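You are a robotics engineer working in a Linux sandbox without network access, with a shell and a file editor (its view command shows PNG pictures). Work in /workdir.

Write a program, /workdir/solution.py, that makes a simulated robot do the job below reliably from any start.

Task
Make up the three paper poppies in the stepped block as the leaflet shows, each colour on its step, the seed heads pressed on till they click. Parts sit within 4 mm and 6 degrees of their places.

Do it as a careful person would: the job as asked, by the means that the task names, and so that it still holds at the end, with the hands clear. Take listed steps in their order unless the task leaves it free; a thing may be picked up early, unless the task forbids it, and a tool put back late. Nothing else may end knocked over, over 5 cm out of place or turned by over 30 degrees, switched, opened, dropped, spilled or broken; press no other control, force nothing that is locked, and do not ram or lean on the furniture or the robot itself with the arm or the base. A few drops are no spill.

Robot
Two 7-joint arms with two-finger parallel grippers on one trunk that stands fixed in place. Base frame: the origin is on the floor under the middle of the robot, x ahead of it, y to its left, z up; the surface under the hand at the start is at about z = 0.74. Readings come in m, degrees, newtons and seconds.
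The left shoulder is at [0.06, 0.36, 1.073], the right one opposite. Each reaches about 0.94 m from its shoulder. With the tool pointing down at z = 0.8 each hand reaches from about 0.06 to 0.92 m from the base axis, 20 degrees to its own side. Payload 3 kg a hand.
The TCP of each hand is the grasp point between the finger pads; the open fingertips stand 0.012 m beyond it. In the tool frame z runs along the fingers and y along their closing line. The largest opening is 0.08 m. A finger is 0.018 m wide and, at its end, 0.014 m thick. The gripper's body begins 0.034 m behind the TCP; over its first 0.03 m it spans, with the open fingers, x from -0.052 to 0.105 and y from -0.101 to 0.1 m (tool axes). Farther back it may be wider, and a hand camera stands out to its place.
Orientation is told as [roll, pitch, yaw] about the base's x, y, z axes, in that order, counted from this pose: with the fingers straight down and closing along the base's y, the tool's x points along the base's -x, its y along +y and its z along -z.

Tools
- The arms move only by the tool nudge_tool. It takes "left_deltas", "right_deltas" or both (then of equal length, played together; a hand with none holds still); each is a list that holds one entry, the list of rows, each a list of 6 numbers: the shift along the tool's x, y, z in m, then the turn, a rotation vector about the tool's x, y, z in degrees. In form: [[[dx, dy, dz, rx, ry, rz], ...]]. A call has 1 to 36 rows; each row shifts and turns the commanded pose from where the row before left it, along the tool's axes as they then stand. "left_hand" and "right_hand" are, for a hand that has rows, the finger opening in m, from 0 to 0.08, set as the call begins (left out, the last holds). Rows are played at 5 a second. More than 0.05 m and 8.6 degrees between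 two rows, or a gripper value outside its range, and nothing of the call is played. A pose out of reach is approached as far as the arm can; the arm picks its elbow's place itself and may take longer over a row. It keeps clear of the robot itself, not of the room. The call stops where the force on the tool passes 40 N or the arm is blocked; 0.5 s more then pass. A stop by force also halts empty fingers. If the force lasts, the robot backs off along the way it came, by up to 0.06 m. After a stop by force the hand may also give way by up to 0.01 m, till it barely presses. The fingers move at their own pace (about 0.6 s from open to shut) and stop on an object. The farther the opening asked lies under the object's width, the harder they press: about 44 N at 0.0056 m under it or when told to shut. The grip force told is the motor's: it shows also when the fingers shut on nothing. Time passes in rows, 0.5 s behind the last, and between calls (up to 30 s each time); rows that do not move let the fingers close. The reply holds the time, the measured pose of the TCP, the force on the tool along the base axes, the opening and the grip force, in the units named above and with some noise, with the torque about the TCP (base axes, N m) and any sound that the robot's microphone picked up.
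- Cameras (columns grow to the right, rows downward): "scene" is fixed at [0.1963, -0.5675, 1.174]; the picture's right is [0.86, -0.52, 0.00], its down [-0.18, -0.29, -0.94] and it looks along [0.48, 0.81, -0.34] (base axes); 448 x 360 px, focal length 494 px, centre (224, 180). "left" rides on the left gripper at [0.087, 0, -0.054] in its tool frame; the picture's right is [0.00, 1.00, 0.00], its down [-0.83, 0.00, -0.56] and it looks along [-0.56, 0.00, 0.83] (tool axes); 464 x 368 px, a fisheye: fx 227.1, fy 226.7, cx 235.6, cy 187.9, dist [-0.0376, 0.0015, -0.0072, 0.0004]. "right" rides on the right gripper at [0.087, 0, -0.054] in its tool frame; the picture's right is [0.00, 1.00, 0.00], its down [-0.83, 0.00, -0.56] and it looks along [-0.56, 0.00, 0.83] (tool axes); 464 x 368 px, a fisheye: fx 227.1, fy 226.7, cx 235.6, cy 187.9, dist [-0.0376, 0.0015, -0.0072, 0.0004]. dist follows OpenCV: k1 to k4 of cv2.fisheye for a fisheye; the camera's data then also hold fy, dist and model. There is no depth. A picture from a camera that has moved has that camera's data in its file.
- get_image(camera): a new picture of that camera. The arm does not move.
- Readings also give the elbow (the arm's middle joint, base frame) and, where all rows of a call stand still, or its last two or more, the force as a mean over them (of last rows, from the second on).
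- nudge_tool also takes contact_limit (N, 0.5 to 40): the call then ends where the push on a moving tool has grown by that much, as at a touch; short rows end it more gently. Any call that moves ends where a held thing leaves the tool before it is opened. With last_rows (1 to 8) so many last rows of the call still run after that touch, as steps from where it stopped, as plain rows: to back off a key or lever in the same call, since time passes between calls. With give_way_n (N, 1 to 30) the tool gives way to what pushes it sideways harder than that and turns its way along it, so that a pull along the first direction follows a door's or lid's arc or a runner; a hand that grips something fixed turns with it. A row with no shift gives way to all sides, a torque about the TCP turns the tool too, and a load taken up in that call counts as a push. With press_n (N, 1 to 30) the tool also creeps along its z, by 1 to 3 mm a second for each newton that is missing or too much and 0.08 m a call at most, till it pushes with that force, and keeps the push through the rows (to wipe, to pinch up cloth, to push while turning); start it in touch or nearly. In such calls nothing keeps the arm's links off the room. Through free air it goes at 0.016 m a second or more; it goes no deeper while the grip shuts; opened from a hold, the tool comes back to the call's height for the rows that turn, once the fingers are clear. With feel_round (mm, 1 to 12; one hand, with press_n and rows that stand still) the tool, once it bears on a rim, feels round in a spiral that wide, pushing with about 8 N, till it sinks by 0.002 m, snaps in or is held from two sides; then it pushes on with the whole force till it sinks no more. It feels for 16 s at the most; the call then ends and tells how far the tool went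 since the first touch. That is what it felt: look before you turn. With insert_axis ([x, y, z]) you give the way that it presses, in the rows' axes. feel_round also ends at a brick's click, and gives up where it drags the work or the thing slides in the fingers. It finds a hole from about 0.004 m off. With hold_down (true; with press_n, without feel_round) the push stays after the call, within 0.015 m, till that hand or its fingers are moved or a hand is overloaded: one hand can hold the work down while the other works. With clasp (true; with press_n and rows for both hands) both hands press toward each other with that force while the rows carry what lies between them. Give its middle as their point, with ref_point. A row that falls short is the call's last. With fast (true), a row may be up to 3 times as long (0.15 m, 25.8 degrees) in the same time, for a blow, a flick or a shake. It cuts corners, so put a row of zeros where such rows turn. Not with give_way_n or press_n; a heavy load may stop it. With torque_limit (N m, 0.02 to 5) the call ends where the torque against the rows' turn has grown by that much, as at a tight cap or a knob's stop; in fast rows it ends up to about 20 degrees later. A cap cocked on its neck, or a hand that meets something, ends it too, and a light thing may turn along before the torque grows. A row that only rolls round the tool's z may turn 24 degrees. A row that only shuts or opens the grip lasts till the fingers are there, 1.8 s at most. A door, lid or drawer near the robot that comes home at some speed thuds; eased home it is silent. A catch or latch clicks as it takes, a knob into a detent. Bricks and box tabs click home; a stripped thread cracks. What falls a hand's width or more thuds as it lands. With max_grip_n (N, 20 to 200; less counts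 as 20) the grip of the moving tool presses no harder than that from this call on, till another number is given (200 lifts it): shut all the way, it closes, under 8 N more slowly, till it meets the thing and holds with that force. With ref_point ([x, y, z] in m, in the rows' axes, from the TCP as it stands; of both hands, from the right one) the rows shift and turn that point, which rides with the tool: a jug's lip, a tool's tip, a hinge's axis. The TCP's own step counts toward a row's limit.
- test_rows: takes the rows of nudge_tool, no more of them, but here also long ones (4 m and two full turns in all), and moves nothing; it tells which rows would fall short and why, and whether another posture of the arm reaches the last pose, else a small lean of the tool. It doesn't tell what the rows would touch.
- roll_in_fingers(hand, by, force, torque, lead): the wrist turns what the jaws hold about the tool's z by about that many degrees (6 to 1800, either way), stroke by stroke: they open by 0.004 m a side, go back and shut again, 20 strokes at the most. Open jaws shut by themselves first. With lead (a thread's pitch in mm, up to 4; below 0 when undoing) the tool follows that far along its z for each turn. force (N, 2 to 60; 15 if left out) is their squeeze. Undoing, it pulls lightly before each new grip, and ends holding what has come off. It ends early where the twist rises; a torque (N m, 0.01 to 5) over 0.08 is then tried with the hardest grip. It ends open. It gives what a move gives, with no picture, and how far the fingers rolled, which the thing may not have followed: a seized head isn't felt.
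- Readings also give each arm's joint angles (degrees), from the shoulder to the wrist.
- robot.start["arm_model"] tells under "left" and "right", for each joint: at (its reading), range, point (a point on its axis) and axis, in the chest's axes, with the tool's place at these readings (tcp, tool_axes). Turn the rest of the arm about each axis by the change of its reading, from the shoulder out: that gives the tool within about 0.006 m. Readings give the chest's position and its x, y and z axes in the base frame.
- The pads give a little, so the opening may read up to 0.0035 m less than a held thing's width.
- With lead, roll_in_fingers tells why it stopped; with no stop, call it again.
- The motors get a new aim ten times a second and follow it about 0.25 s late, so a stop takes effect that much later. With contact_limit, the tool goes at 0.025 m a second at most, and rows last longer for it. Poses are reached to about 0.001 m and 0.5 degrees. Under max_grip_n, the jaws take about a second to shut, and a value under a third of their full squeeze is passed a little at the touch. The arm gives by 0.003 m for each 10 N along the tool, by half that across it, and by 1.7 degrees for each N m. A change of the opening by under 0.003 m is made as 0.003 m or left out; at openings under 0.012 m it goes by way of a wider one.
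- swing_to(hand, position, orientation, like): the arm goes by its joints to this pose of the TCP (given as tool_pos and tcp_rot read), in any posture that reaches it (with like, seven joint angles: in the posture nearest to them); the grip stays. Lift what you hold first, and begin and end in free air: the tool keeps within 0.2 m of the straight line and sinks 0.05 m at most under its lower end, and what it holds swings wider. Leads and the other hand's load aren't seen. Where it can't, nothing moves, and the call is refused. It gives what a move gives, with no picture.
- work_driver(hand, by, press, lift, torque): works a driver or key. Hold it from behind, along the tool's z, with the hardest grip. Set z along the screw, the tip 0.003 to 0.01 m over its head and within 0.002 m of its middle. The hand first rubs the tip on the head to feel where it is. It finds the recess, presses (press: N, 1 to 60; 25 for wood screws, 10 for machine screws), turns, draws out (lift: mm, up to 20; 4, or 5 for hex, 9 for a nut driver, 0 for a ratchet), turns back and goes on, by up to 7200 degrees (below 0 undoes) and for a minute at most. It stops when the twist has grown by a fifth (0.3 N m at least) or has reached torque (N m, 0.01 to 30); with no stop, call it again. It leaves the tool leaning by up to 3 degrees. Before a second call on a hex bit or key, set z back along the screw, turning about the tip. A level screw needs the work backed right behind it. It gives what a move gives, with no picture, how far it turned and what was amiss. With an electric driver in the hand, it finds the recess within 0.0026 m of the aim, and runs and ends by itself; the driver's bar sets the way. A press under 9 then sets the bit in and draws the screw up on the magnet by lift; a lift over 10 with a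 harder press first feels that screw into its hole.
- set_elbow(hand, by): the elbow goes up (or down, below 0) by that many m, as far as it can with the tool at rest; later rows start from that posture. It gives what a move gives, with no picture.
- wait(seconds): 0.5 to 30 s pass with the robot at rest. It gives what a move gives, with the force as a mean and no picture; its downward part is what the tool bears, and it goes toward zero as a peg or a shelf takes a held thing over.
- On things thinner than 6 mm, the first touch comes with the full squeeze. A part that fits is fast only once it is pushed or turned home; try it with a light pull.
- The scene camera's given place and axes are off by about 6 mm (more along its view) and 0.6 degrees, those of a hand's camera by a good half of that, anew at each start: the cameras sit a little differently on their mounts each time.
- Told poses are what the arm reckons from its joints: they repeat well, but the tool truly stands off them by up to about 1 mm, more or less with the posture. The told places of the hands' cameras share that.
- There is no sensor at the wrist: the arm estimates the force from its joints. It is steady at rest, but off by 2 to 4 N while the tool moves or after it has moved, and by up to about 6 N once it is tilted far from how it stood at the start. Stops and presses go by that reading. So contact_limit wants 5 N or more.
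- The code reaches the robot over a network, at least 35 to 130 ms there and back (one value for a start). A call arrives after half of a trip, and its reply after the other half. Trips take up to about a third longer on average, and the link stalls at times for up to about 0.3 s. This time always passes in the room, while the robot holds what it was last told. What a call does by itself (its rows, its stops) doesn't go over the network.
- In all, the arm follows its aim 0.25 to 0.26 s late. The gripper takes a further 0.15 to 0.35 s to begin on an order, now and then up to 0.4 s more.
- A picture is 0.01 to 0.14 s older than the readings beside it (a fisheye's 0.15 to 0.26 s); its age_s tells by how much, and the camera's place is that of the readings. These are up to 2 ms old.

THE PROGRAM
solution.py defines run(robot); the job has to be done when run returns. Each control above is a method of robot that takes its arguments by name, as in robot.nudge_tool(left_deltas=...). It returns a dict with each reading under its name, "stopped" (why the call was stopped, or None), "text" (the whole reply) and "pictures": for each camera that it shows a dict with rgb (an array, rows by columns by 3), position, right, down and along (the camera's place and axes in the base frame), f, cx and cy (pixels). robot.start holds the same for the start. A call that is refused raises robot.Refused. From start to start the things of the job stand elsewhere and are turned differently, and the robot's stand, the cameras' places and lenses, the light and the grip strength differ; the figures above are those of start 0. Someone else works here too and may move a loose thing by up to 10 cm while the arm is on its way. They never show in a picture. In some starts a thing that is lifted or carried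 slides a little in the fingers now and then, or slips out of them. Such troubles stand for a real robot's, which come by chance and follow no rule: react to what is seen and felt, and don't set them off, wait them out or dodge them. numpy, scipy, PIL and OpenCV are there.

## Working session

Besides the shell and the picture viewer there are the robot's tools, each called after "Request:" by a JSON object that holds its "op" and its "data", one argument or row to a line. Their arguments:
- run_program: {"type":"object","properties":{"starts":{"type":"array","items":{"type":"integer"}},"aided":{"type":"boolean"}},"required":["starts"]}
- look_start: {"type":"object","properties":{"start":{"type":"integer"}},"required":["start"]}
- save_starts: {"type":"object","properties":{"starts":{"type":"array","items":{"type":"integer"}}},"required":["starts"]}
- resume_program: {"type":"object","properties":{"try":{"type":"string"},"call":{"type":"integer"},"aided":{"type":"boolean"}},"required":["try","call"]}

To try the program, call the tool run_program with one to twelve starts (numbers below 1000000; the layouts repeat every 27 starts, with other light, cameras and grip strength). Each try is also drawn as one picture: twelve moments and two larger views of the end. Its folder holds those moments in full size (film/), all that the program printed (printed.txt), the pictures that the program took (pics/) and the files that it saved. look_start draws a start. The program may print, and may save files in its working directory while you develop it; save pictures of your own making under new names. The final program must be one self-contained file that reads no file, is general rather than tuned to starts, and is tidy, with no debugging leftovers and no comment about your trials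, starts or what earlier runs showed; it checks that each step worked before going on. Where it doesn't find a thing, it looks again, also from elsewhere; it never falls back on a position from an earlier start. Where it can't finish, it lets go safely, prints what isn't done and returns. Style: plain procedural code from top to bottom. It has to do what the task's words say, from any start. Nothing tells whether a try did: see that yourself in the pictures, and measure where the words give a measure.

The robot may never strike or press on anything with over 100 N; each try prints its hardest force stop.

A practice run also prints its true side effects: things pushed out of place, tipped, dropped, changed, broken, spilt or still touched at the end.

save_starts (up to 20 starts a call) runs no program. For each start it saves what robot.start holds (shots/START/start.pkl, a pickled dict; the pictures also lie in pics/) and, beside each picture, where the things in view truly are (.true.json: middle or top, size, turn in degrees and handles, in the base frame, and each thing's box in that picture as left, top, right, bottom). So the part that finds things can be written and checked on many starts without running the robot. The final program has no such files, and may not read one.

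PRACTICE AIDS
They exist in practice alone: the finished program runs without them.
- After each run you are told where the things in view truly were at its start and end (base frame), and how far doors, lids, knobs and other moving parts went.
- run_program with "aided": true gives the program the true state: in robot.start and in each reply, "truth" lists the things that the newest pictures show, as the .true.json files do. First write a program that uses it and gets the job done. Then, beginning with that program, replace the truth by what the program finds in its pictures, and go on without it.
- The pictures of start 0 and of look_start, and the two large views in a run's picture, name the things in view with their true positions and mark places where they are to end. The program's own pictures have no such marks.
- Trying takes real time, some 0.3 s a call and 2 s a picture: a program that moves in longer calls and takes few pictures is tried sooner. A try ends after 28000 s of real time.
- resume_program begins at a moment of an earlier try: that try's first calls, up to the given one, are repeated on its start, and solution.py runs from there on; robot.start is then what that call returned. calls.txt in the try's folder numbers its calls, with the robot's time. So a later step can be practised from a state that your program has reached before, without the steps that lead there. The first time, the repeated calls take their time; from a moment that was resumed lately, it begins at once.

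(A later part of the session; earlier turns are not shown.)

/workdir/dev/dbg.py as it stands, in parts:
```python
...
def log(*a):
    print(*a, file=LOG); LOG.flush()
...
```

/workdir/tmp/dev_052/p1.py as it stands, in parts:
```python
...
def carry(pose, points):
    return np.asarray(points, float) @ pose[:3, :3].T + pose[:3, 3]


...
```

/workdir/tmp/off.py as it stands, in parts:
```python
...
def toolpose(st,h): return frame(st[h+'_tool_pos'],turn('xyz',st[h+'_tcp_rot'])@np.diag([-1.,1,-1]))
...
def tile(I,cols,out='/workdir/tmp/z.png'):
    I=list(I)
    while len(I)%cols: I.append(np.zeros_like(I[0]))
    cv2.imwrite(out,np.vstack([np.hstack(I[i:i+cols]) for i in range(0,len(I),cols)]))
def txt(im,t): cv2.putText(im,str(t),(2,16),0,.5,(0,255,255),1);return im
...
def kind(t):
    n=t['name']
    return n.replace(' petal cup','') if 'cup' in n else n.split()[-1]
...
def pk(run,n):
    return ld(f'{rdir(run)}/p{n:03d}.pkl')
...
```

Request:
{"op": "run_program", "data": {
  "starts": [162,166,168,169,170,171],
  "aided": true
}}

```text
start 162: the program ran to its end; ended at 1027 s after 636 calls; force stops 0; side effects: none; picture: runs/058_start162/film.png
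truly, at the start (base frame, m): stepped block middle [0.649, 0.236, 0.767], turned -93.0 degrees; poppy stem middle [0.783, 0.013, 0.814], turned -85.0 degrees; leaf collar middle [0.482, 0.094, 0.751], turned -173.0 degrees; large orange petal cup middle [0.643, 0.011, 0.754], turned 101.0 degrees; small orange petal cup middle [0.758, 0.451, 0.753], turned -163.0 degrees; poppy stem middle [0.787, -0.038, 0.814], turned -85.0 degrees; leaf collar middle [0.545, 0.006, 0.751], turned 119.0 degrees; large yellow petal cup middle [0.441, 0.45, 0.754], turned 124.0 degrees; small yellow petal cup middle [0.538, 0.256, 0.753], turned 4.0 degrees; poppy stem middle [0.792, -0.09, 0.814], turned -85.0 degrees; leaf collar middle [0.408, 0.226, 0.751], turned 86.0 degrees; large pink petal cup middle [0.647, 0.482, 0.754], turned 48.0 degrees; small pink petal cup middle [0.766, 0.222, 0.753], turned -37.0 degrees; seed head middle [0.523, 0.334, 0.749], turned 15.0 degrees; seed head middle [0.505, 0.157, 0.749], turned 93.0 degrees; seed head middle [0.551, -0.087, 0.749], turned -5.0 degrees
truly, at the end (base frame, m): stepped block middle [0.649, 0.236, 0.767], turned -93.0 degrees; poppy stem middle [0.644, 0.143, 0.814], turned -88.0 degrees; leaf collar middle [0.649, 0.237, 0.819], turned -145.0 degrees; large orange petal cup middle [0.654, 0.33, 0.896], turned 124.0 degrees; small orange petal cup middle [0.654, 0.33, 0.903], turned -146.0 degrees; poppy stem middle [0.649, 0.237, 0.826], turned -89.0 degrees; leaf collar middle [0.654, 0.331, 0.831], turned 122.0 degrees; large yellow petal cup middle [0.649, 0.237, 0.884], turned 123.0 degrees; small yellow petal cup middle [0.649, 0.237, 0.891], turned -57.0 degrees; poppy stem middle [0.654, 0.33, 0.838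], turned -52.0 degrees; leaf collar middle [0.644, 0.143, 0.807], turned 108.0 degrees; large pink petal cup middle [0.645, 0.143, 0.872], turned 51.0 degrees; small pink petal cup middle [0.645, 0.143, 0.879], turned -55.0 degrees; seed head middle [0.649, 0.237, 0.902], turned -21.0 degrees; seed head middle [0.644, 0.143, 0.89], turned -55.0 degrees; seed head middle [0.654, 0.33, 0.914], turned -69.0 degrees
stem: the collar is not where it was
The three poppies are made up.
cpu 49 pics 145 calls 445

start 166: the program ran to its end; ended at 1307 s after 787 calls; force stops 0; side effects: none; picture: runs/058_start166/film.png
truly, at the start (base frame, m): stepped block middle [0.692, 0.354, 0.767], turned 74.0 degrees; poppy stem middle [0.829, 0.204, 0.814], turned -91.0 degrees; leaf collar middle [0.525, 0.429, 0.751], turned -37.0 degrees; large orange petal cup middle [0.682, 0.131, 0.754], turned -102.0 degrees; small orange petal cup middle [0.834, 0.44, 0.753], turned -56.0 degrees; poppy stem middle [0.828, 0.152, 0.814], turned -91.0 degrees; leaf collar middle [0.428, 0.121, 0.751], turned 40.0 degrees; large yellow petal cup middle [0.654, 0.569, 0.754], turned -9.0 degrees; small yellow petal cup middle [0.502, 0.29, 0.753], turned 30.0 degrees; poppy stem middle [0.827, 0.1, 0.814], turned -91.0 degrees; leaf collar middle [0.577, 0.014, 0.751], turned 50.0 degrees; large pink petal cup middle [0.796, 0.572, 0.754], turned 129.0 degrees; small pink petal cup middle [0.835, 0.282, 0.753], turned -145.0 degrees; seed head middle [0.586, 0.11, 0.749], turned -177.0 degrees; seed head middle [0.863, 0.009, 0.749], turned 49.0 degrees; seed head middle [0.77, 0.004, 0.749], turned -109.0 degrees
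truly, at the end (base frame, m): stepped block middle [0.692, 0.354, 0.767], turned 74.0 degrees; poppy stem middle [0.718, 0.445, 0.814], turned -17.0 degrees; leaf collar middle [0.718, 0.445, 0.807], turned -86.0 degrees; large orange petal cup middle [0.666, 0.263, 0.896], turned -141.0 degrees; small orange petal cup middle [0.667, 0.263, 0.903], turned -69.0 degrees; poppy stem middle [0.693, 0.354, 0.826], turned -62.0 degrees; leaf collar middle [0.667, 0.264, 0.831], turned 109.0 degrees; large yellow petal cup middle [0.692, 0.354, 0.884], turned -69.0 degrees; small yellow petal cup middle [0.693, 0.354, 0.891], turned 19.0 degrees; poppy stem middle [0.667, 0.263, 0.838], turned -118.0 degrees; leaf collar middle [0.693, 0.354, 0.819], turned -160.0 degrees; large pink petal cup middle [0.718, 0.444, 0.872], turned 2.0 degrees; small pink petal cup middle [0.718, 0.445, 0.879], turned -159.0 degrees; seed head middle [0.693, 0.354, 0.902], turned -56.0 degrees; seed head middle [0.718, 0.445, 0.89], turned -40.0 degrees; seed head middle [0.667, 0.263, 0.914], turned 76.0 degrees
stem: the right hand did not get there: stopped in row 7 (right hand): the force on the tool changed by as much as was asked; the commanded pose now lies on the row's line, as far along as the tool got
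head: the head is not where it was
head: the right hand did not get there: stopped in row 12 (right hand): the held thing left the tool; the commanded pose is now the measured one
The three poppies are made up.
cpu 58 pics 178 calls 542

start 168: the program ran to its end; ended at 1242 s after 749 calls; force stops 0; side effects: none; picture: runs/058_start168/film.png
truly, at the start (base frame, m): stepped block middle [0.681, 0.224, 0.767], turned -91.0 degrees; poppy stem middle [0.803, 0.057, 0.814], turned -103.0 degrees; leaf collar middle [0.523, 0.334, 0.751], turned 26.0 degrees; large orange petal cup middle [0.497, -0.082, 0.754], turned -92.0 degrees; small orange petal cup middle [0.803, 0.43, 0.753], turned 122.0 degrees; poppy stem middle [0.792, 0.006, 0.814], turned -103.0 degrees; leaf collar middle [0.503, 0.241, 0.751], turned 80.0 degrees; large yellow petal cup middle [0.44, 0.486, 0.754], turned -157.0 degrees; small yellow petal cup middle [0.782, 0.151, 0.753], turned -79.0 degrees; poppy stem middle [0.781, -0.045, 0.814], turned -103.0 degrees; leaf collar middle [0.463, 0.076, 0.751], turned -99.0 degrees; large pink petal cup middle [0.687, 0.478, 0.754], turned -28.0 degrees; small pink petal cup middle [0.656, 0.034, 0.753], turned 11.0 degrees; seed head middle [0.554, 0.125, 0.749], turned 138.0 degrees; seed head middle [0.442, 0.159, 0.749], turned 89.0 degrees; seed head middle [0.877, -0.052, 0.749], turned 9.0 degrees
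truly, at the end (base frame, m): stepped block middle [0.681, 0.224, 0.767], turned -91.0 degrees; poppy stem middle [0.682, 0.318, 0.838], turned -104.0 degrees; leaf collar middle [0.682, 0.318, 0.831], turned -55.0 degrees; large orange petal cup middle [0.682, 0.318, 0.896], turned -19.0 degrees; small orange petal cup middle [0.682, 0.318, 0.903], turned 34.0 degrees; poppy stem middle [0.681, 0.224, 0.826], turned -43.0 degrees; leaf collar middle [0.679, 0.129, 0.807], turned 110.0 degrees; large yellow petal cup middle [0.68, 0.224, 0.884], turned -162.0 degrees; small yellow petal cup middle [0.681, 0.224, 0.891], turned -147.0 degrees; poppy stem middle [0.679, 0.13, 0.814], turned -59.0 degrees; leaf collar middle [0.681, 0.224, 0.819], turned -144.0 degrees; large pink petal cup middle [0.679, 0.13, 0.872], turned -161.0 degrees; small pink petal cup middle [0.68, 0.13, 0.879], turned 36.0 degrees; seed head middle [0.681, 0.224, 0.902], turned -54.0 degrees; seed head middle [0.682, 0.318, 0.914], turned 114.0 degrees; seed head middle [0.679, 0.13, 0.89], turned -65.0 degrees
head: the left hand did not get there: out of reach
head: the right hand did not get there: stopped in row 3 (right hand): the held thing left the tool; the commanded pose is now the measured one
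head: the head is not where it was
The three poppies are made up.
cpu 61 pics 169 calls 522

start 169: the program ran to its end; ended at 1089 s after 688 calls; force stops 0; side effects: none; picture: runs/058_start169/film.png
truly, at the start (base frame, m): stepped block middle [0.571, 0.293, 0.767], turned 92.0 degrees; poppy stem middle [0.808, 0.116, 0.814], turned -88.0 degrees; leaf collar middle [0.439, 0.358, 0.751], turned 124.0 degrees; large orange petal cup middle [0.455, 0.15, 0.754], turned -90.0 degrees; small orange petal cup middle [0.803, 0.455, 0.753], turned 32.0 degrees; poppy stem middle [0.81, 0.064, 0.814], turned -88.0 degrees; leaf collar middle [0.496, 0.021, 0.751], turned -103.0 degrees; large yellow petal cup middle [0.498, 0.501, 0.754], turned 76.0 degrees; small yellow petal cup middle [0.733, -0.054, 0.753], turned 5.0 degrees; poppy stem middle [0.813, 0.012, 0.814], turned -88.0 degrees; leaf collar middle [0.589, -0.054, 0.751], turned 21.0 degrees; large pink petal cup middle [0.692, 0.45, 0.754], turned 19.0 degrees; small pink petal cup middle [0.79, 0.241, 0.753], turned -150.0 degrees; seed head middle [0.574, 0.014, 0.749], turned -19.0 degrees; seed head middle [0.413, 0.282, 0.749], turned -62.0 degrees; seed head middle [0.566, 0.099, 0.749], turned -152.0 degrees
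truly, at the end (base frame, m): stepped block middle [0.571, 0.293, 0.767], turned 92.0 degrees; poppy stem middle [0.567, 0.387, 0.814], turned -70.0 degrees; leaf collar middle [0.567, 0.388, 0.807], turned 111.0 degrees; large orange petal cup middle [0.574, 0.199, 0.896], turned -124.0 degrees; small orange petal cup middle [0.574, 0.199, 0.903], turned 37.0 degrees; poppy stem middle [0.571, 0.294, 0.826], turned -85.0 degrees; leaf collar middle [0.571, 0.294, 0.819], turned -142.0 degrees; large yellow petal cup middle [0.571, 0.294, 0.884], turned 21.0 degrees; small yellow petal cup middle [0.57, 0.294, 0.891], turned 39.0 degrees; poppy stem middle [0.574, 0.199, 0.838], turned -114.0 degrees; leaf collar middle [0.574, 0.199, 0.831], turned 128.0 degrees; large pink petal cup middle [0.567, 0.388, 0.872], turned 22.0 degrees; small pink petal cup middle [0.567, 0.387, 0.879], turned -144.0 degrees; seed head middle [0.574, 0.199, 0.914], turned -67.0 degrees; seed head middle [0.567, 0.387, 0.89], turned -30.0 degrees; seed head middle [0.571, 0.294, 0.902], turned -50.0 degrees
stem: the large orange is not where it was
The three poppies are made up.
cpu 49 pics 147 calls 487

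start 170: the program ran to its end; ended at 1233 s after 766 calls; force stops 0; side effects: none; picture: runs/058_start170/film.png
truly, at the start (base frame, m): stepped block middle [0.726, 0.308, 0.767], turned -88.0 degrees; poppy stem middle [0.82, 0.062, 0.814], turned -79.0 degrees; leaf collar middle [0.539, 0.381, 0.751], turned -18.0 degrees; large orange petal cup middle [0.51, 0.208, 0.754], turned 105.0 degrees; small orange petal cup middle [0.601, 0.642, 0.753], turned 5.0 degrees; poppy stem middle [0.83, 0.011, 0.814], turned -79.0 degrees; leaf collar middle [0.831, 0.174, 0.751], turned -148.0 degrees; large yellow petal cup middle [0.506, 0.485, 0.754], turned -59.0 degrees; small yellow petal cup middle [0.731, -0.07, 0.753], turned 80.0 degrees; poppy stem middle [0.84, -0.04, 0.814], turned -79.0 degrees; leaf collar middle [0.571, 0.07, 0.751], turned 131.0 degrees; large pink petal cup middle [0.686, 0.534, 0.754], turned -84.0 degrees; small pink petal cup middle [0.814, 0.499, 0.753], turned -81.0 degrees; seed head middle [0.606, 0.314, 0.749], turned -60.0 degrees; seed head middle [0.61, -0.012, 0.749], turned -59.0 degrees; seed head middle [0.618, 0.229, 0.749], turned 27.0 degrees
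truly, at the end (base frame, m): stepped block middle [0.726, 0.308, 0.767], turned -88.0 degrees; poppy stem middle [0.729, 0.214, 0.814], turned -77.0 degrees; leaf collar middle [0.726, 0.308, 0.819], turned 39.0 degrees; large orange petal cup middle [0.723, 0.402, 0.896], turned 130.0 degrees; small orange petal cup middle [0.723, 0.401, 0.903], turned -55.0 degrees; poppy stem middle [0.726, 0.308, 0.826], turned -70.0 degrees; leaf collar middle [0.724, 0.402, 0.831], turned 126.0 degrees; large yellow petal cup middle [0.726, 0.308, 0.884], turned -87.0 degrees; small yellow petal cup middle [0.727, 0.308, 0.891], turned 125.0 degrees; poppy stem middle [0.723, 0.402, 0.838], turned -62.0 degrees; leaf collar middle [0.729, 0.214, 0.807], turned 111.0 degrees; large pink petal cup middle [0.729, 0.214, 0.872], turned -90.0 degrees; small pink petal cup middle [0.729, 0.214, 0.879], turned 39.0 degrees; seed head middle [0.723, 0.402, 0.914], turned -49.0 degrees; seed head middle [0.729, 0.214, 0.89], turned 133.0 degrees; seed head middle [0.726, 0.308, 0.902], turned -21.0 degrees
head: the left hand did not get there: stopped in row 4 (left hand): the held thing left the tool; the commanded pose is now the measured one
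The three poppies are made up.
cpu 60 pics 162 calls 534

start 171: the program ran to its end; ended at 1590 s after 1107 calls; force stops 0; side effects: none; picture: runs/058_start171/film.png
truly, at the start (base frame, m): stepped block middle [0.67, 0.309, 0.767], turned -91.0 degrees; poppy stem middle [0.762, 0.022, 0.814], turned -74.0 degrees; leaf collar middle [0.547, 0.265, 0.751], turned -93.0 degrees; large orange petal cup middle [0.552, 0.026, 0.754], turned -175.0 degrees; small orange petal cup middle [0.466, 0.345, 0.753], turned -102.0 degrees; poppy stem middle [0.776, -0.028, 0.814], turned -74.0 degrees; leaf collar middle [0.817, 0.184, 0.751], turned 113.0 degrees; large yellow petal cup middle [0.539, 0.498, 0.754], turned 17.0 degrees; small yellow petal cup middle [0.534, 0.142, 0.753], turned 81.0 degrees; poppy stem middle [0.79, -0.078, 0.814], turned -74.0 degrees; leaf collar middle [0.455, -0.097, 0.751], turned -9.0 degrees; large pink petal cup middle [0.784, 0.441, 0.754], turned -144.0 degrees; small pink petal cup middle [0.786, 0.293, 0.753], turned 29.0 degrees; seed head middle [0.591, 0.235, 0.749], turned -21.0 degrees; seed head middle [0.448, 0.188, 0.749], turned 139.0 degrees; seed head middle [0.434, 0.269, 0.749], turned -16.0 degrees
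truly, at the end (base frame, m): stepped block middle [0.67, 0.309, 0.767], turned -91.0 degrees; poppy stem middle [0.667, 0.216, 0.815], turned -58.0 degrees; leaf collar middle [0.668, 0.217, 0.807], turned -69.0 degrees; large orange petal cup middle [0.671, 0.403, 0.896], turned -162.0 degrees; small orange petal cup middle [0.671, 0.403, 0.903], turned -56.0 degrees; poppy stem middle [0.67, 0.309, 0.826], turned -75.0 degrees; leaf collar middle [0.67, 0.31, 0.819], turned 36.0 degrees; large yellow petal cup middle [0.67, 0.309, 0.884], turned -18.0 degrees; small yellow petal cup middle [0.67, 0.309, 0.891], turned 125.0 degrees; poppy stem middle [0.671, 0.403, 0.838], turned -45.0 degrees; leaf collar middle [0.671, 0.403, 0.831], turned -54.0 degrees; large pink petal cup middle [0.666, 0.218, 0.873], turned -159.0 degrees; small pink petal cup middle [0.665, 0.219, 0.88], turned -47.0 degrees; seed head middle [0.653, 0.232, 0.888], turned -80.0 degrees; seed head middle [0.649, 0.214, 0.891], turned -79.0 degrees; seed head middle [0.393, 0.301, 0.749], turned -117.0 degrees
stem: the head is not where it was
head: the head does not sit in the hand as it should
head: the head does not sit in the hand as it should
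head: the head does not sit on the pink flower
head: the head does not sit on the pink flower
head: the head does not go on
head: the head does not go on
Not done: the head of the pink flower is not on, nor what comes after it
cpu 66 pics 247 calls 778
```

```bash
cd /workdir/runs; for s in 162 166 168 169 170 171; do echo == $s; awk '/^PUT small orange/{f=1} f' 058_start$s/log.txt | grep "TAKE\|TROUBLE\|DOWN\|OVER\|^PUT\|hold head" | cut -c1-175 | tail -n +3 | head -$([ $s = 171 ] && echo 40 || echo 0); awk '/^PUT small orange/{f=1} f' 058_start$s/log.txt | grep -c "TAKE.*array(\[-\?0\.[1-9]"; done
```

```text
== 162
0
== 166
0
== 168
2
== 169
0
== 170
1
== 171
DOWN head
TAKE head at [458.4 176.6 748.9] build=True () [(4.0, 'r', -222, 0)]
OVER
TROUBLE the head does not sit in the hand as it should match 0.11764705882352941
OVER
TROUBLE the head does not sit in the hand as it should match 0.11428571428571428
OVER
  hold head m0.46 at [ 3.4 -0.2  0.8] change [-0.7 -0.2 -4.5] 9.2deg est-true [ 0.5 -1.  -1.6] tilt 35.7/11 yaw 90/-113.0
PUT head 2 call 393
  hold head m0.70 at [ 0.2 -0.1 31.7] change [ 0.1 -0.1  1.6] 0.5deg est-true [-0.7  1.3 -0.8] tilt 0.7/25 yaw 110/-88.0
  hold head m0.72 at [ 0.3 -0.  31.7] change [ 0.1 -0.  -0. ] 0.1deg est-true [-0.4  1.5 -0.7] tilt 0.3/25 yaw -170/-88.0
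  hold head m0.66 at [ 0.4 -0.1 31.6] change [ 0.1 -0.1  0.1] 0.3deg est-true [-0.3  1.2 -1.2] tilt 0.2/26 yaw -154/-88.0
TROUBLE the head does not sit on the pink flower match 0.5319148936170213
TAKE head at [548.9  91.1 749. ] build=True () [(3.9, 'r', -202, 0)]
OVER
  hold head m0.58 at [ 4.6 -0.   3.8] change [-0.1 -0.  -0.9] 0.2deg est-true [ 0.5 -1.8 -1.1] tilt 45.5/45 yaw 90/-110.0
PUT head 2 call 498
  hold head m0.97 at [ 0.4  0.  31.4] change [-0.   0.   0.6] 0.2deg est-true [-1.7  2.8  0.2] tilt 0.2/0 yaw 119/-76.0
  hold head m1.00 at [ 0.2  0.  33.6] change [-0.2  0.  -0.5] 1.8deg est-true [-0.7  1.9 -1.1] tilt 1.9/0 yaw -54/-75.0
  hold head m0.96 at [-0.1 -0.1 33.3] change [-0.3 -0.1 -1.8] 7.3deg est-true [ 0.5  0.3 -1.7] tilt 6.9/1 yaw -62/-75.0
TROUBLE the head does not sit on the pink flower match 0.0
TAKE head at [379.4 312.  748.9] build=True () [(3.3, 'r', -22, 0)]
OVER
  hold head m0.60 at [ 3.8 -0.   4.6] change [-0.1 -0.  -0.7] 0.0deg est-true [ 0.2 -1.6 -0.6] tilt 44.8/44 yaw 90/-119.0
PUT head 2 call 610
  hold head m1.00 at [ 0.1 -0.  31.1] change [-0.  -0.   0.4] 0.2deg est-true [-1.3  2.1  0.4] tilt 0.1/1 yaw 126/-83.0
  hold head m1.00 at [-0.1 -0.  31.7] change [-0.2 -0.  -0.5] 1.8deg est-true [-0.1  0.8 -0.4] tilt 2.1/0 yaw -61/-83.0
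  hold head m0.93 at [-0.3 -0.  31.9] change [-0.2 -0.  -0.3] 1.0deg est-true [-0.2  0.5 -0.4] tilt 1.1/2 yaw -62/-83.0
  hold head m0.95 at [-0.4 -0.1 32. ] change [-0.1 -0.1 -0.1] 0.3deg est-true [ 0.1  0.4 -1.4] tilt 0.3/3 yaw -43/-83.0
TROUBLE the head does not go on match 0.543859649122807
PUT head 2 call 690
  hold head m1.00 at [-0.4 -0.  31.9] change [-0. -0.  1.] 0.4deg est-true [-0.2  0.3 -0.6] tilt 0.3/3 yaw 134/-68.0
  hold head m0.98 at [-0.4 -0.  31.6] change [ 0.1 -0.   0.3] 1.2deg est-true [-0.8  0.9 -0. ] tilt 1.2/3 yaw 134/-68.0
  hold head m1.00 at [-1.5  0.  30.9] change [-1.3  0.  -3.7] 5.8deg est-true [-0.9  1.6 -0.3] tilt 5.7/2 yaw 134/-69.0
  hold head m0.74 at [-1.2  0.1 27.5] change [0.  0.1 0. ] 0.1deg est-true [ 2.1 -1.2 -3.1] tilt 0.1/51 yaw -165/-86.0
TROUBLE the head does not go on match 0.6506410256410257
0
```

```bash
cd /workdir/tmp; grep -n "TAKE head at \[458.4" ../runs/058_start171/log.txt; n=$(grep -n "TAKE head at \[458.4" ../runs/058_start171/log.txt | cut -d: -f1); sed -n "$((n-12)),$((n+56))p" ../runs/058_start171/log.txt | cut -c1-165
```

```text
694:TAKE head at [458.4 176.6 748.9] build=True () [(4.0, 'r', -222, 0)]
    t=806 l n=2 move [583.3 238.5 756.3] [0.2, -22.1, -19.1] F [1.3, -1.0, 1.5] op 0.0443  
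    t=809 l n=7 set_fingers [583.4 238.5 756.3] [-0.2, -21.7, -18.9] F [-0.1, -0.9, 1.2] op 0.0302  
    t=810 l n=5 move [583.3 238.5 796.7] [-0.2, -21.7, -18.9] F [-1.0, -1.3, 0.1] op 0.0302  
DOWN head
    t=815 l n=19 move [ 539.9  108.5 1031.2] [-0.2, -21.8, -109.1] F [0.7, -1.2, 0.3] op 0.0302  
    t=818 l n=10 move [539.1 107.5 786.5] [-0.2, -21.8, -108.8] F [0.3, -1.2, 0.2] op 0.0302  
    t=820 l n=9 feel_to [538.6 107.7 757.8] [-0.3, -21.8, -108.8] F [0.1, -0.2, 1.5] op 0.0302  
  feel short [-0.   0.3  0.5]
    t=822 l n=7 set_fingers [539.  106.5 757.8] [-0.3, -21.8, -108.8] F [-0.5, -0.8, 0.6] op 0.0443  
    t=824 l n=4 move [538.6 107.1 801.3] [-0.3, -21.8, -108.8] F [1.4, 0.2, 1.0] op 0.0443  
  pic 130 left
  close head v1 m0.96 moved [ 0.5 -1.1 -0. ] est-true [ 0.5  1.7 -0. ] tilt 90.0/90 yaw 162/-111.0
TAKE head at [458.4 176.6 748.9] build=True () [(4.0, 'r', -222, 0)]
    t=829 l n=24 move [ 400.1  650.3 1049.8] [-0.3, 0.2, -0.1] F [1.6, -2.2, -1.3] op 0.0443  
    t=835 r n=20 move [ 456.2  180.  1029.8] [0.0, -0.1, 137.6] F [1.3, -1.0, -0.9] op 0.0432  
    t=838 r n=9 move [456.1 179.7 794.2] [-0.1, -0.1, 137.5] F [1.9, -0.7, -0.1] op 0.0432  
  pic 131 right
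  close head v1 m0.96 moved [ 2.7 -0.   0.1] est-true [ 1.5 -1.2 -0.1] tilt 90.0/90 yaw 139/139.0
    t=839 r n=2 move [458.3 179.  788.3] [-0.1, -0.1, 139.0] F [2.0, -0.8, 0.3] op 0.0432  
    t=842 r n=10 feel_to [458.5 179.6 754.4] [-0.1, -0.1, 139.0] F [1.1, -0.5, -0.2] op 0.0432  
  feel short [0.7 0.1 0.4]
  pic 132 right
  close head v2 m0.92 moved [ 0.2 -0.   0.2] est-true [ 1.6 -1.3  0.2] tilt 90.0/90 yaw 139/139.0
    t=843 r n=2 move [458.6 179.6 754.5] [-0.1, -0.1, 139.0] F [1.1, -0.5, -0.2] op 0.0432  
    t=846 r n=7 set_fingers [458.6 179.6 754.5] [-0.1, -0.1, 139.0] F [1.2, -0.5, -0.2] op 0.0169  
    t=848 r n=6 move [458.4 179.7 794.1] [-0.1, -0.2, 139.0] F [1.5, -0.2, -0.5] op 0.0169  
OVER
    t=852 r n=19 move [ 450.5   -0.1 1029.8] [-0.2, -44.9, 90.0] F [0.1, -1.2, -0.7] op 0.0162  
    t=855 r n=2 move [ 450.     0.3 1000. ] [-0.2, -44.8, 90.1] F [1.6, -0.7, 0.0] op 0.0162  
  pic 133 right
TROUBLE the head does not sit in the hand as it should match 0.11764705882352941
    t=856 l n=2 recover [ 400.4  649.8 1050. ] [-0.2, 0.2, -0.2] F [-2.2, 0.1, 0.6] op 0.0443  
    t=857 r n=4 recover [ 449.7    1.1 1030.1] [-0.2, -44.8, 90.0] F [1.4, 0.1, -0.1] op 0.0162  
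OVER
    t=858 r n=3 move [ 450.1    0.3 1030.1] [-0.2, -44.8, 90.0] F [1.4, -0.4, -0.5] op 0.0162  
    t=860 r n=3 move [450.    0.3 999.9] [-0.2, -44.8, 90.1] F [-0.1, -1.0, 0.5] op 0.0162  
  pic 134 right
TROUBLE the head does not sit in the hand as it should match 0.11428571428571428
    t=862 l n=2 recover [ 400.4  649.8 1050. ] [-0.2, 0.2, -0.2] F [-1.2, -0.3, 0.6] op 0.0443  
    t=863 r n=4 recover [ 450.2    0.1 1030.4] [-0.2, -44.8, 90.0] F [1.1, -1.2, 0.0] op 0.0162  
OVER
    t=864 r n=3 move [ 450.3    0.1 1030.2] [0.2, -45.3, 90.3] F [0.9, -1.2, -0.5] op 0.0162  
    t=866 r n=3 move [450.3  -0.2 999.8] [0.0, -45.2, 90.0] F [1.4, 0.1, -0.6] op 0.0162  
  pic 135 right
  hold head m0.46 at [ 3.4 -0.2  0.8] change [-0.7 -0.2 -4.5] 9.2deg est-true [ 0.5 -1.  -1.6] tilt 35.7/11 yaw 90/-113.0
    t=870 l n=17 move [ 431.    41.5 1057.3] [0.1, -35.4, -90.2] F [-0.2, -0.5, 1.0] op 0.0335  
  pic 136 left
    t=871 l n=2 move [ 471.3   42.1 1057.3] [0.1, -35.4, -90.2] F [0.0, -1.1, 1.8] op 0.0335  
  pic 137 left
    t=873 l n=5 move [ 450.1   28.1 1036.8] [0.1, -35.4, -90.2] F [0.6, -1.4, 2.5] op 0.0335  
    t=875 l n=6 feel_to [ 450.2   17.1 1022.2] [0.0, -35.8, -89.6] F [-1.1, -0.9, 1.4] op 0.0335  
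  feel short [ 0.7 -0.3 -0.5]
    t=877 l n=7 set_fingers [ 450.    17.1 1022.3] [0.0, -35.8, -89.7] F [-2.1, 0.1, 0.8] op 0.0169  
    t=880 r n=7 set_fingers [450.2  -0.2 999.8] [0.0, -45.2, 90.0] F [0.0, -1.3, -0.2] op 0.0342  
    t=881 l n=6 move [ 450.    64.9 1087.4] [0.1, -35.9, -90.1] F [1.2, -0.9, 0.6] op 0.0169  
    t=886 r n=19 move [ 420.8 -499.9 1051.3] [0.1, 0.2, 0.0] F [2.7, -0.7, 0.0] op 0.0342  
PUT head 2 call 393
    t=890 l n=11 move [ 646.1  203.2 1028.7] [-0.1, -0.2, -60.4] F [1.0, -0.2, -0.4] op 0.0169  
    t=891 l n=5 move [646.  203.5 937.4] [-0.1, -0.3, -60.4] F [-0.3, -1.1, 0.4] op 0.0169  
  pic 138 left
    t=893 l n=3 move [689.5 228.1 937.4] [-0.1, -0.3, -60.4] F [-1.2, 0.0, 1.1] op 0.0169  
  pic 139 left
  hold head m0.70 at [ 0.2 -0.1 31.7] change [ 0.1 -0.1  1.6] 0.5deg est-true [-0.7  1.3 -0.8] tilt 0.7/25 yaw 110/-88.0
  mouth m0.95 [668.3 216.1 882.2] off nominal [0.3 0.5 0.6]
    t=894 l n=2 move [668.  215.1 932.1] [-0.1, 0.2, -60.9] F [-1.0, -0.9, -1.1] op 0.0169  
    t=895 l n=3 move [668.4 215.8 916.8] [-0.1, 0.7, -60.4] F [-0.3, -0.5, 0.5] op 0.0169  
    t=897 l n=6 slip_on [669.5 215.5 914.5] [0.1, 0.6, -60.4] F [-0.1, -1.6, 8.6] op 0.0169  
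    t=898 l n=2 move [668.7 215.8 917.2] [-0.1, 0.8, -60.4] F [-0.8, 0.1, 0.2] op 0.0169  
    t=899 l n=2 move [668.2 216.7 917.4] [-0.1, 0.7, -60.4] F [1.1, 0.0, 1.7] op 0.0169  
```

```bash
cd /workdir/tmp; cat > t3.py <<'EOF'
from off import *
I=[]
for s,n in ((171,132),(171,133),(171,135),(171,136),(171,137),(171,138)):
    d=pk((58,s),n); im=np.ascontiguousarray(d['pic']['rgb'][130:368,100:370,::-1]); im=cv2.resize(im,None,fx=1.5,fy=1.5,interpolation=cv2.INTER_CUBIC)
    I.append(txt(im,n))
    T=toolpose(d['state'],d['hand'])
    for t in d['truth']:
        if kind(t)=='head' and np.linalg.norm(t['centre']-T[:3,3])<.1: print(n,carry(np.linalg.inv(T),t['centre'])*1000,t['tilt'],t['yaw'])
tile(I,3)
EOF
python3 t3.py
cat > hm.py <<'EOF'
import re,glob,sys,numpy as np
A={'over':[],'put':[]}
for r in sys.argv[1:]:
  for f in sorted(glob.glob(f'/workdir/runs/{r}_*/log.txt')):
    st=None
    for l in open(f):
        if l.startswith('OVER'): st='over'
        if l.startswith('PUT'): st='put'
        m=re.match(r'  hold head m([\d.]+).*tilt ([\d.]+)/(\d+)',l)
        if m: A[st].append((float(m[1]),float(m[2]),int(m[3]),f.split('/')[-2]))
for k,v in A.items():
    print(k,len(v),np.percentile([x[0] for x in v],[0,1,5,25,50,100]))
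    print('  low',sorted(v)[:8]); print('  off',sorted(v,key=lambda x:-abs(x[1]-x[2]))[:8])
EOF
python3 hm.py 041 044 050 052 056 057 058
```

```text
132 [-13.43   0.56   5.42] 90 139.0
133 [-13.21  -0.02  -2.38] 11 -113.0
135 [-13.73   0.3   -2.07] 11 -113.0
136 [-0.43 18.02 57.14] 11 -113.0
137 [ -1.04 -22.28  57.5 ] 11 -113.0
138 [-1.22 -0.71 15.41] 25 -88.0
over 234 [0.46   0.51   0.5365 0.6025 0.665  1.    ]
  low [(0.46, 35.7, 11, '058_start171'), (0.5, 45.2, 48, '058_start168'), (0.51, 45.0, 45, '052_start142'), (0.51, 45.1, 45, '056_start152'), (0.51, 45.3, 45, '056_start147'), (0.51, 45.5, 50, '052_start133'), (0.52, 44.3, 45, '052_start142'), (0.52, 44.7, 45, '050_start129')]
  off [(0.46, 35.7, 11, '058_start171'), (0.84, 51.7, 45, '052_start140'), (0.8, 49.8, 45, '057_start161'), (0.74, 49.6, 45, '052_start142'), (0.51, 45.5, 50, '052_start133'), (0.87, 31.1, 27, '058_start170'), (0.79, 48.1, 45, '041_start86'), (0.56, 45.0, 48, '056_start146')]
put 233 [0.61   0.6728 0.8    0.93   0.97   1.    ]
  low [(0.61, 0.6, 0, '050_start128'), (0.62, 0.0, 1, '052_start136'), (0.66, 0.2, 26, '058_start171'), (0.7, 0.7, 25, '058_start171'), (0.72, 0.3, 2, '050_start121'), (0.72, 0.3, 25, '058_start171'), (0.74, 0.1, 51, '058_start171'), (0.74, 0.4, 0, '056_start152')]
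  off [(0.74, 0.1, 51, '058_start171'), (0.66, 0.2, 26, '058_start171'), (0.72, 0.3, 25, '058_start171'), (0.7, 0.7, 25, '058_start171'), (1.0, 0.4, 17, '056_start148'), (1.0, 0.2, 7, '052_start140'), (0.96, 6.9, 1, '058_start171'), (0.86, 0.1, 4, '041_start86')]
```

View /workdir/tmp/z.png

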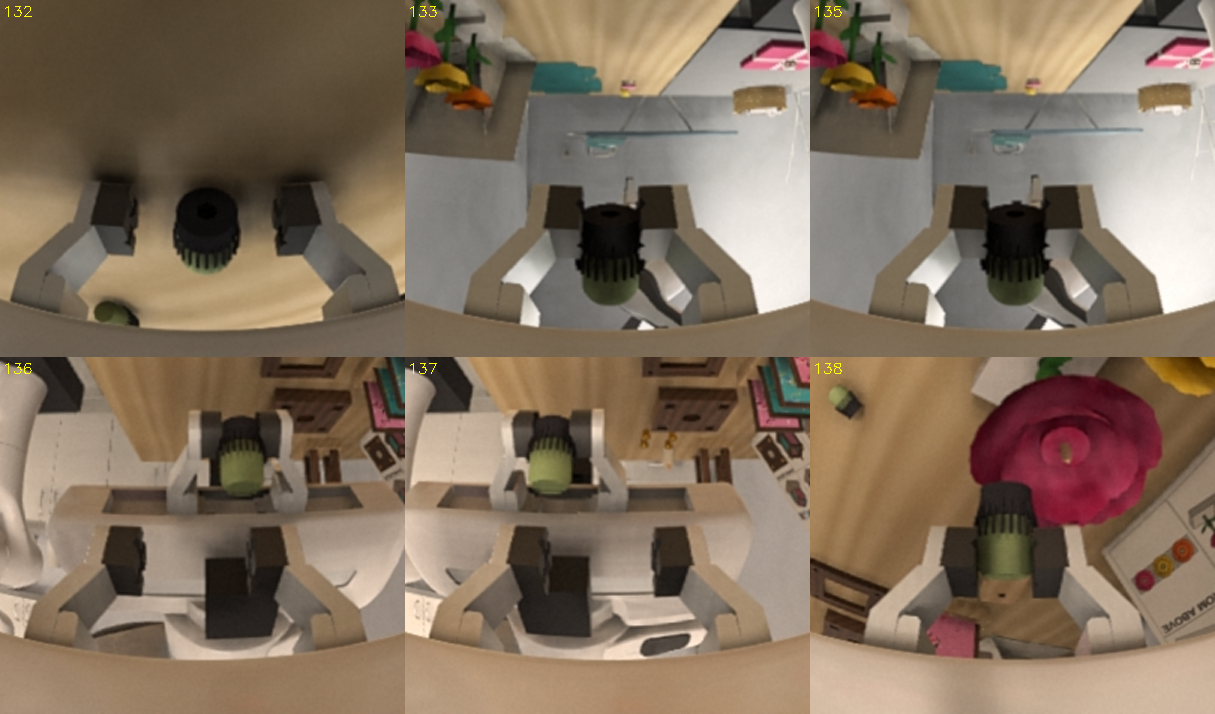

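```bash
cd /workdir; sed -n 1,205p dev/p2.py; sed -n 40,80p tmp/off.py
```

```text
# ---------------------------------------------------------------- pictures

def project(view, points):
    """Pixels of world points in a fisheye view."""
    x, y, z = np.moveaxis((points - view['pose'][:3, 3]) @ view['pose'][:3, :3], -1, 0)
    r = np.hypot(x, y) + 1e-9
    t = np.minimum(np.arctan2(r, z), 1.4)
    scale = t * np.polyval([*view['dist'][::-1], 1], t * t) / r
    return np.stack([view['cx'] + view['f'] * x * scale, view['cy'] + view['fy'] * y * scale], -1)


def sample(image, pixels, nearest=False):
    pixels = pixels.astype(np.float32)
    return cv2.remap(image, pixels[..., 0], pixels[..., 1], cv2.INTER_NEAREST if nearest else cv2.INTER_LINEAR)


def chroma(rgb):
    r, g, b = np.moveaxis(rgb / rgb.sum(-1, keepdims=True), -1, 0)
    return (r - g) / 2 ** 0.5, (r + g - 2 * b) / 6 ** 0.5


def colour_masks(rgb):
    """Masks by colour, of a picture that is scaled to make the table white."""
    x, y = chroma(rgb + 0.01)
    strength, hue = np.hypot(x, y), np.degrees(np.arctan2(y, x))
    light = rgb.mean(-1)
    masks = {
        'green': (strength > 0.075) & ((hue > 135) | (hue < -165)),
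        'orange': (strength > 0.17) & (hue > 40) & (hue < 71),
        'yellow': (strength > 0.11) & (hue >= 71) & (hue < 105),
        'pink': (strength > 0.11) & (hue > -40) & (hue < 10),
        'pale': (x < -0.027) & (x > -0.1) & (abs(y) < 0.045),
        'table': (abs(x) < 0.03) & (abs(y) < 0.045) & (light > 0.5),
    }
    around = [cv2.morphologyEx(light, cv2.MORPH_CLOSE, np.ones((n, n), np.uint8)) for n in (21, 51)]
    masks['hole'] = light < 0.75 * around[0]
    masks['dark'] = (light < 0.6 * around[1]) & (strength < 0.2) & ~masks['green'] & ((y < -0.03) | (light < 0.3))
    masks['grey'] = (y < -0.045) & (abs(x + 0.02) < 0.05) & ~masks['dark']
    masks['table'] = cv2.erode((masks['table'] & ~masks['hole']).astype(np.uint8), np.ones((5, 5), np.uint8))
    return {name: mask.astype(np.uint8) for name, mask in masks.items()}


def make_view(picture, pose, wood):
    """A picture made ready for fitting; pose is the camera's, wood the table's colour in that camera."""
    view = {key: picture[key] for key in ('f', 'fy', 'cx', 'cy', 'dist')}
    view['pose'] = pose
    rgb = cv2.GaussianBlur(picture['rgb'].astype(np.float32), (0, 0), 0.8)
    rows, columns = np.indices(rgb.shape[:2])
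    view['open'] = ((np.hypot(columns - view['cx'], rows - view['cy']) < view['f'] * 0.97)
                    & (rows > 1) & (rows < rgb.shape[0] - 2)).astype(np.uint8)
    on_table = (np.hypot(*chroma(rgb / wood + 0.01)) < 0.04) & (view['open'] > 0)
    view['rgb'] = rgb / np.median(rgb[on_table], 0) if on_table.sum() > 5000 else rgb / wood
    view.update(colour_masks(view['rgb']))
    return view


def hide(view, pieces, pose):
    """The view without what these convex pieces cover."""
    mask = view['open'].copy()
    for piece in pieces:
        hull = cv2.convexHull(project(view, carry(pose, piece)).round().astype(np.int32))
        cv2.fillConvexPoly(mask, hull, 0)
        cv2.polylines(mask, [hull], True, 0, 5)
    return {**view, 'open': mask}


def hide_things(view, things):
    for thing in things:
        view = hide(view, [points for points, _ in SHAPES[thing['kind']]], thing['pose'])
    return view


def outline(shape, pose, view):
    """Points on a thing's outline as the camera sees it, their outward normals and their colours."""
    eye = view['pose'][:3, 3]
    pieces = [(carry(pose, points), colour) for points, colour in shape]
    axis = unit(np.vstack([points for points, _ in pieces]).mean(0) - eye)
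    across = unit(np.cross(axis, view['pose'][:3, 1]))
    basis = np.array([across, np.cross(axis, across)]).T

    def flat(points):
        return view['f'] * ((points - eye) @ basis) / np.maximum((points - eye) @ axis, 0.01)[:, None]

    hulls = []
    for points, _ in pieces:
        ring = points[cv2.convexHull(flat(points).astype(np.float32), returnPoints=False)[:, 0]]
        hulls.append((ring, unit(np.cross(np.roll(ring, -1, 0) - ring, ring - eye))))
    found = []
    for k, (ring, normals) in enumerate(hulls):
        ring = np.vstack([ring, ring[:1]])
        run = np.r_[0, np.cumsum(np.linalg.norm(np.diff(flat(ring), axis=0), axis=1))]
        at = np.linspace(0, run[-1], int(np.clip(run[-1] / 2, 12, 200)), endpoint=False)
        points = np.stack([np.interp(at, run, ring[:, i]) for i in range(3)], 1)
        free = np.full(len(at), pieces[k][1] is not None)
        for j, (_, sides) in enumerate(hulls):
            if j != k and 'hole' not in (pieces[j][1], pieces[k][1]):
                free &= (unit(points - eye) @ sides.T).max(1) > (1e-4 if j < k else -1e-4)
        found.append((points[free], normals[np.searchsorted(run, at[free], 'right') - 1],
                      np.full(free.sum(), pieces[k][1], object)))
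    return [np.concatenate(column) for column in zip(*found)]


def edges(shape, pose, view, reach):
    """How many pixels outward the picture's edge lies from each visible outline point (nan: none in reach)."""
    points, normals, colours = outline(shape, pose, view)
    seen = sample(view['open'], project(view, points[None]), True)[0] > 0 if len(points) else []
    points, normals, colours = points[seen], normals[seen], colours[seen]
    pixel = np.linalg.norm(points - view['pose'][:3, 3], axis=1) / view['f']
    if not len(points):
        return points, normals, pixel, np.zeros(0)
    steps = np.arange(-reach - 2.25, reach + 2.5, 0.5)
    lines = project(view, points[:, None] + (normals * pixel[:, None])[:, None] * steps[:, None])
    inside = np.zeros(lines.shape[:2], bool)
    for colour in set(colours):
        inside[colours == colour] = sample(view[colour], lines[colours == colour], True)
    middles = steps[:-1] + 0.25
    leaves = inside[:, :-1] & ~inside[:, 1:] & (abs(middles) <= reach) & (sample(view['open'], lines, True)[:, 1:] > 0)
    offset = middles[np.where(leaves, abs(middles), 99).argmin(1)]
    sharpness = (np.diff(sample(view['rgb'], lines), axis=1) ** 2).sum(-1) ** 2 + 1e-12
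    for _ in range(3):
        weight = sharpness * np.exp(-0.5 * ((middles - offset[:, None]) / 1.3) ** 2)
        offset = weight @ middles / weight.sum(1)
    return points, normals / pixel[:, None], pixel, np.where(leaves.any(1), offset, np.nan)


def fit(shape, guess, views, shift, twist, about=None, reach=8):
    """Moves a guessed pose till the thing's outline lies on the pictures' edges.

    shift (mm) and twist (degrees) tell how unsure the guess is, along the axes and round the origin of `about`.
    Returns the pose and the share of the visible outline that matches.
    """
    if not views:
        return guess, 0
    about = frame(guess[:3, 3]) if about is None else about
    doubt = np.r_[np.ones(3) * shift * MM, np.radians(np.ones(3) * twist)] + 1e-7
    change, pose = np.zeros(6), guess
    for span in (reach, reach, reach, reach / 2, reach / 2, 3, 3, 2.5, 2.5):
        points, normals, _, offset = map(np.concatenate, zip(*(edges(shape, pose, view, max(span, 2.5))
                                                               for view in views)))
        good = np.isfinite(offset)
        slope = np.hstack([normals @ about[:3, :3],
                           np.cross(points - about[:3, 3], normals) @ about[:3, :3]])[good] * doubt
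        step = np.zeros(6)
        for _ in range(3):
            weight = 1 / (1 + ((offset[good] - slope @ step) / max(span / 3, 0.8)) ** 2) ** 2
            step = np.linalg.solve((slope.T * weight) @ slope + np.eye(6), (slope.T * weight) @ offset[good] - change)
        change += step
        motion = change * doubt
        pose = about @ frame(motion[:3], Rotation.from_rotvec(motion[3:]).as_matrix()) @ np.linalg.inv(about) @ guess
    return pose, (abs(offset[good]) < 1.5).sum() / max(len(offset), 15)


def best_fit(shape, guesses, views, shift, twist, **options):
    return max((fit(shape, guess, views, shift, twist, **options) for guess in guesses), key=lambda found: found[1])


def inner_cup(large, views):
    """The pose of the small cup in a large one, and how clearly it shows: its notched far rim is the lighter."""
    a = np.radians(np.arange(0, 360, 2))
    out = np.c_[np.cos(a), np.sin(a), 0 * a]
    wall = (UP + 0.345 * out) * MM
    rim = 0.019 * out + wall * (26.5 - 3.9 * np.exp(-abs((np.degrees(a) - 1.5) % 90 - 45) / 11))[:, None]
    poses = [large @ frame(UP * 0.008, turn('z', yaw)) for yaw in range(90)]
    nudges = np.array([[(x / 2, y / 2)] for x in range(-2, 3) for y in range(-2, 3)])
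    scores = np.zeros(len(poses))
    for view in views:
        light = np.log(view['rgb'].mean(-1) + 0.01)
        away = unit((large[:3, 3] - view['pose'][:3, 3]) * [1, 1, 0])
        for k, pose in enumerate(poses):
            weight = np.clip(out @ pose[:3, :3].T @ away + 0.3, 0, 0.3)
            below, above = (sample(light, project(view, carry(pose, rim + by * wall)) + nudges) for by in (-0.4, 0.4))
            scores[k] += (np.clip(below - above, -0.15, 0.15) @ weight).max() / weight.sum() / len(views)
    return poses[scores.argmax()], scores.max()


def camera_mount(pictures, wood):
    """Where a hand's camera truly sits on the tool, from where the open finger pads show."""
    views = [make_view(picture, CAMERA, wood) for picture in pictures]
    about = frame(CAMERA[:3, 3])
    guesses = [frame(CAMERA[:3, :3] @ [x, y, 0]) for x in (-0.004, 0.004) for y in (-0.004, 0.004)]
    pads, _ = best_fit(pad_shape(0.08), guesses, views[:2], 4, 0.1, about=about, reach=16)
    pads, match = fit(pad_shape(0.08), pads, views, 4, 0.1, about=about, reach=4)
    return np.linalg.inv(pads) @ CAMERA, match


# ---------------------------------------------------------------- finding things

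CELL = 0.003
GRID = np.stack(np.meshgrid(np.arange(0.2, 1.1, CELL), np.arange(-0.5, 0.9, CELL), indexing='ij'), -1)


def from_above(views, colour, height):
    """For each cell of a level plane: the share of the views, nearer ones first, that show the colour there."""
    points = np.dstack([GRID, np.full(GRID.shape[:2], TABLE + height)])
    total, weights = 0, 1e-6
    for view in views:
        pixels = project(view, points)
        weight = sample(view['open'], pixels, True) / ((points - view['pose'][:3, 3]) ** 2).sum(-1) ** 2
        total, weights = total + weight * sample(view[colour], pixels, True), weights + weight
    return total / weights


def patches(mask, least, most):
    """Middle and long direction of each patch of the grid whose area in square cm lies in this range."""
    count, labels, stats, _ = cv2.connectedComponentsWithStats(mask.astype(np.uint8))
        for i in range(len(x)):
            for sg in(1,-1):
                ok=False
                while True:
                    y=x.copy();y[i]+=sg*step;d=cost(y)
                    if d<c: x,c,ok=y,d,True
                    else: break
                if ok: break
        step*=.6
    return x,c
def ecost(o,cap=2.5): return np.minimum(np.nan_to_num(o,nan=cap)**2,cap*cap)
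def surveyviews(run,pat='s*.pkl'):
    D=[ld(f) for f in sorted(glob.glob(f'/workdir/runs/{run}/{pat}'))];V=[];TR={}
    for h,ds in(('left',D[:6]),('right',D[6:])):
        wood=woodof(ds[0]['pic']);M,q=camera_mount([d['pic'] for d in ds],wood)
        for d in ds:
            T=toolpose(d['state'],h);V.append(hide(make_view(d['pic'],T@M,wood),finger_pieces(.08)+PALM,T))
            for t in d['truth']: TR[t['name'],tuple(t['centre'])]=t
    return V,list(TR.values())
def report(k,found,TR):
    o=[]
    for p,q in found:
        ts=[t for t in TR if kind(t)==k];c=middle(k,p)
        t=min(ts,key=lambda t:np.linalg.norm(c[:2]-t['centre'][:2]));e=np.linalg.norm(c[:2]-t['centre'][:2])*1000
        ax=p[:3,2] if k=='head' else p[:3,0];per={'collar':180}.get(k,360)
        ye=(heading(ax)-t['yaw']+per/2)%per-per/2 if k in('head','collar','block') else 0
        o.append(f'{q:.2f}/{e:.1f}mm/{ye:.0f}' if e<15 else f'[{q:.2f} FALSE {c[0]:.2f},{c[1]:.2f}]')
    return f'{k}: '+'  '.join(o)

def rdir(run):
    return glob.glob(f'/workdir/runs/{run[0]:03d}_start{run[1]}' if isinstance(run,tuple) else f'/workdir/runs/{run:03d}_start*')[0]
def pk(run,n):
    return ld(f'{rdir(run)}/p{n:03d}.pkl')
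def vw(run,n,job=None):
    d=pk(run,n);job=job or d['job'];h=d['hand']
    return view_of(job,h,d['pic'],toolpose(d['state'],h),d['state'][h+'_opening'])
def raw(run,ns,cols=3,sc=1.2):
    I=[]
    for n in ns:
        d=pk(run,n);i=cv2.resize(d['pic']['rgb'][::-1,::-1,::-1],None,fx=sc,fy=sc,interpolation=cv2.INTER_CUBIC)
        i=np.clip(i*(150/np.percentile(i,80)),0,255).astype(np.uint8)
```

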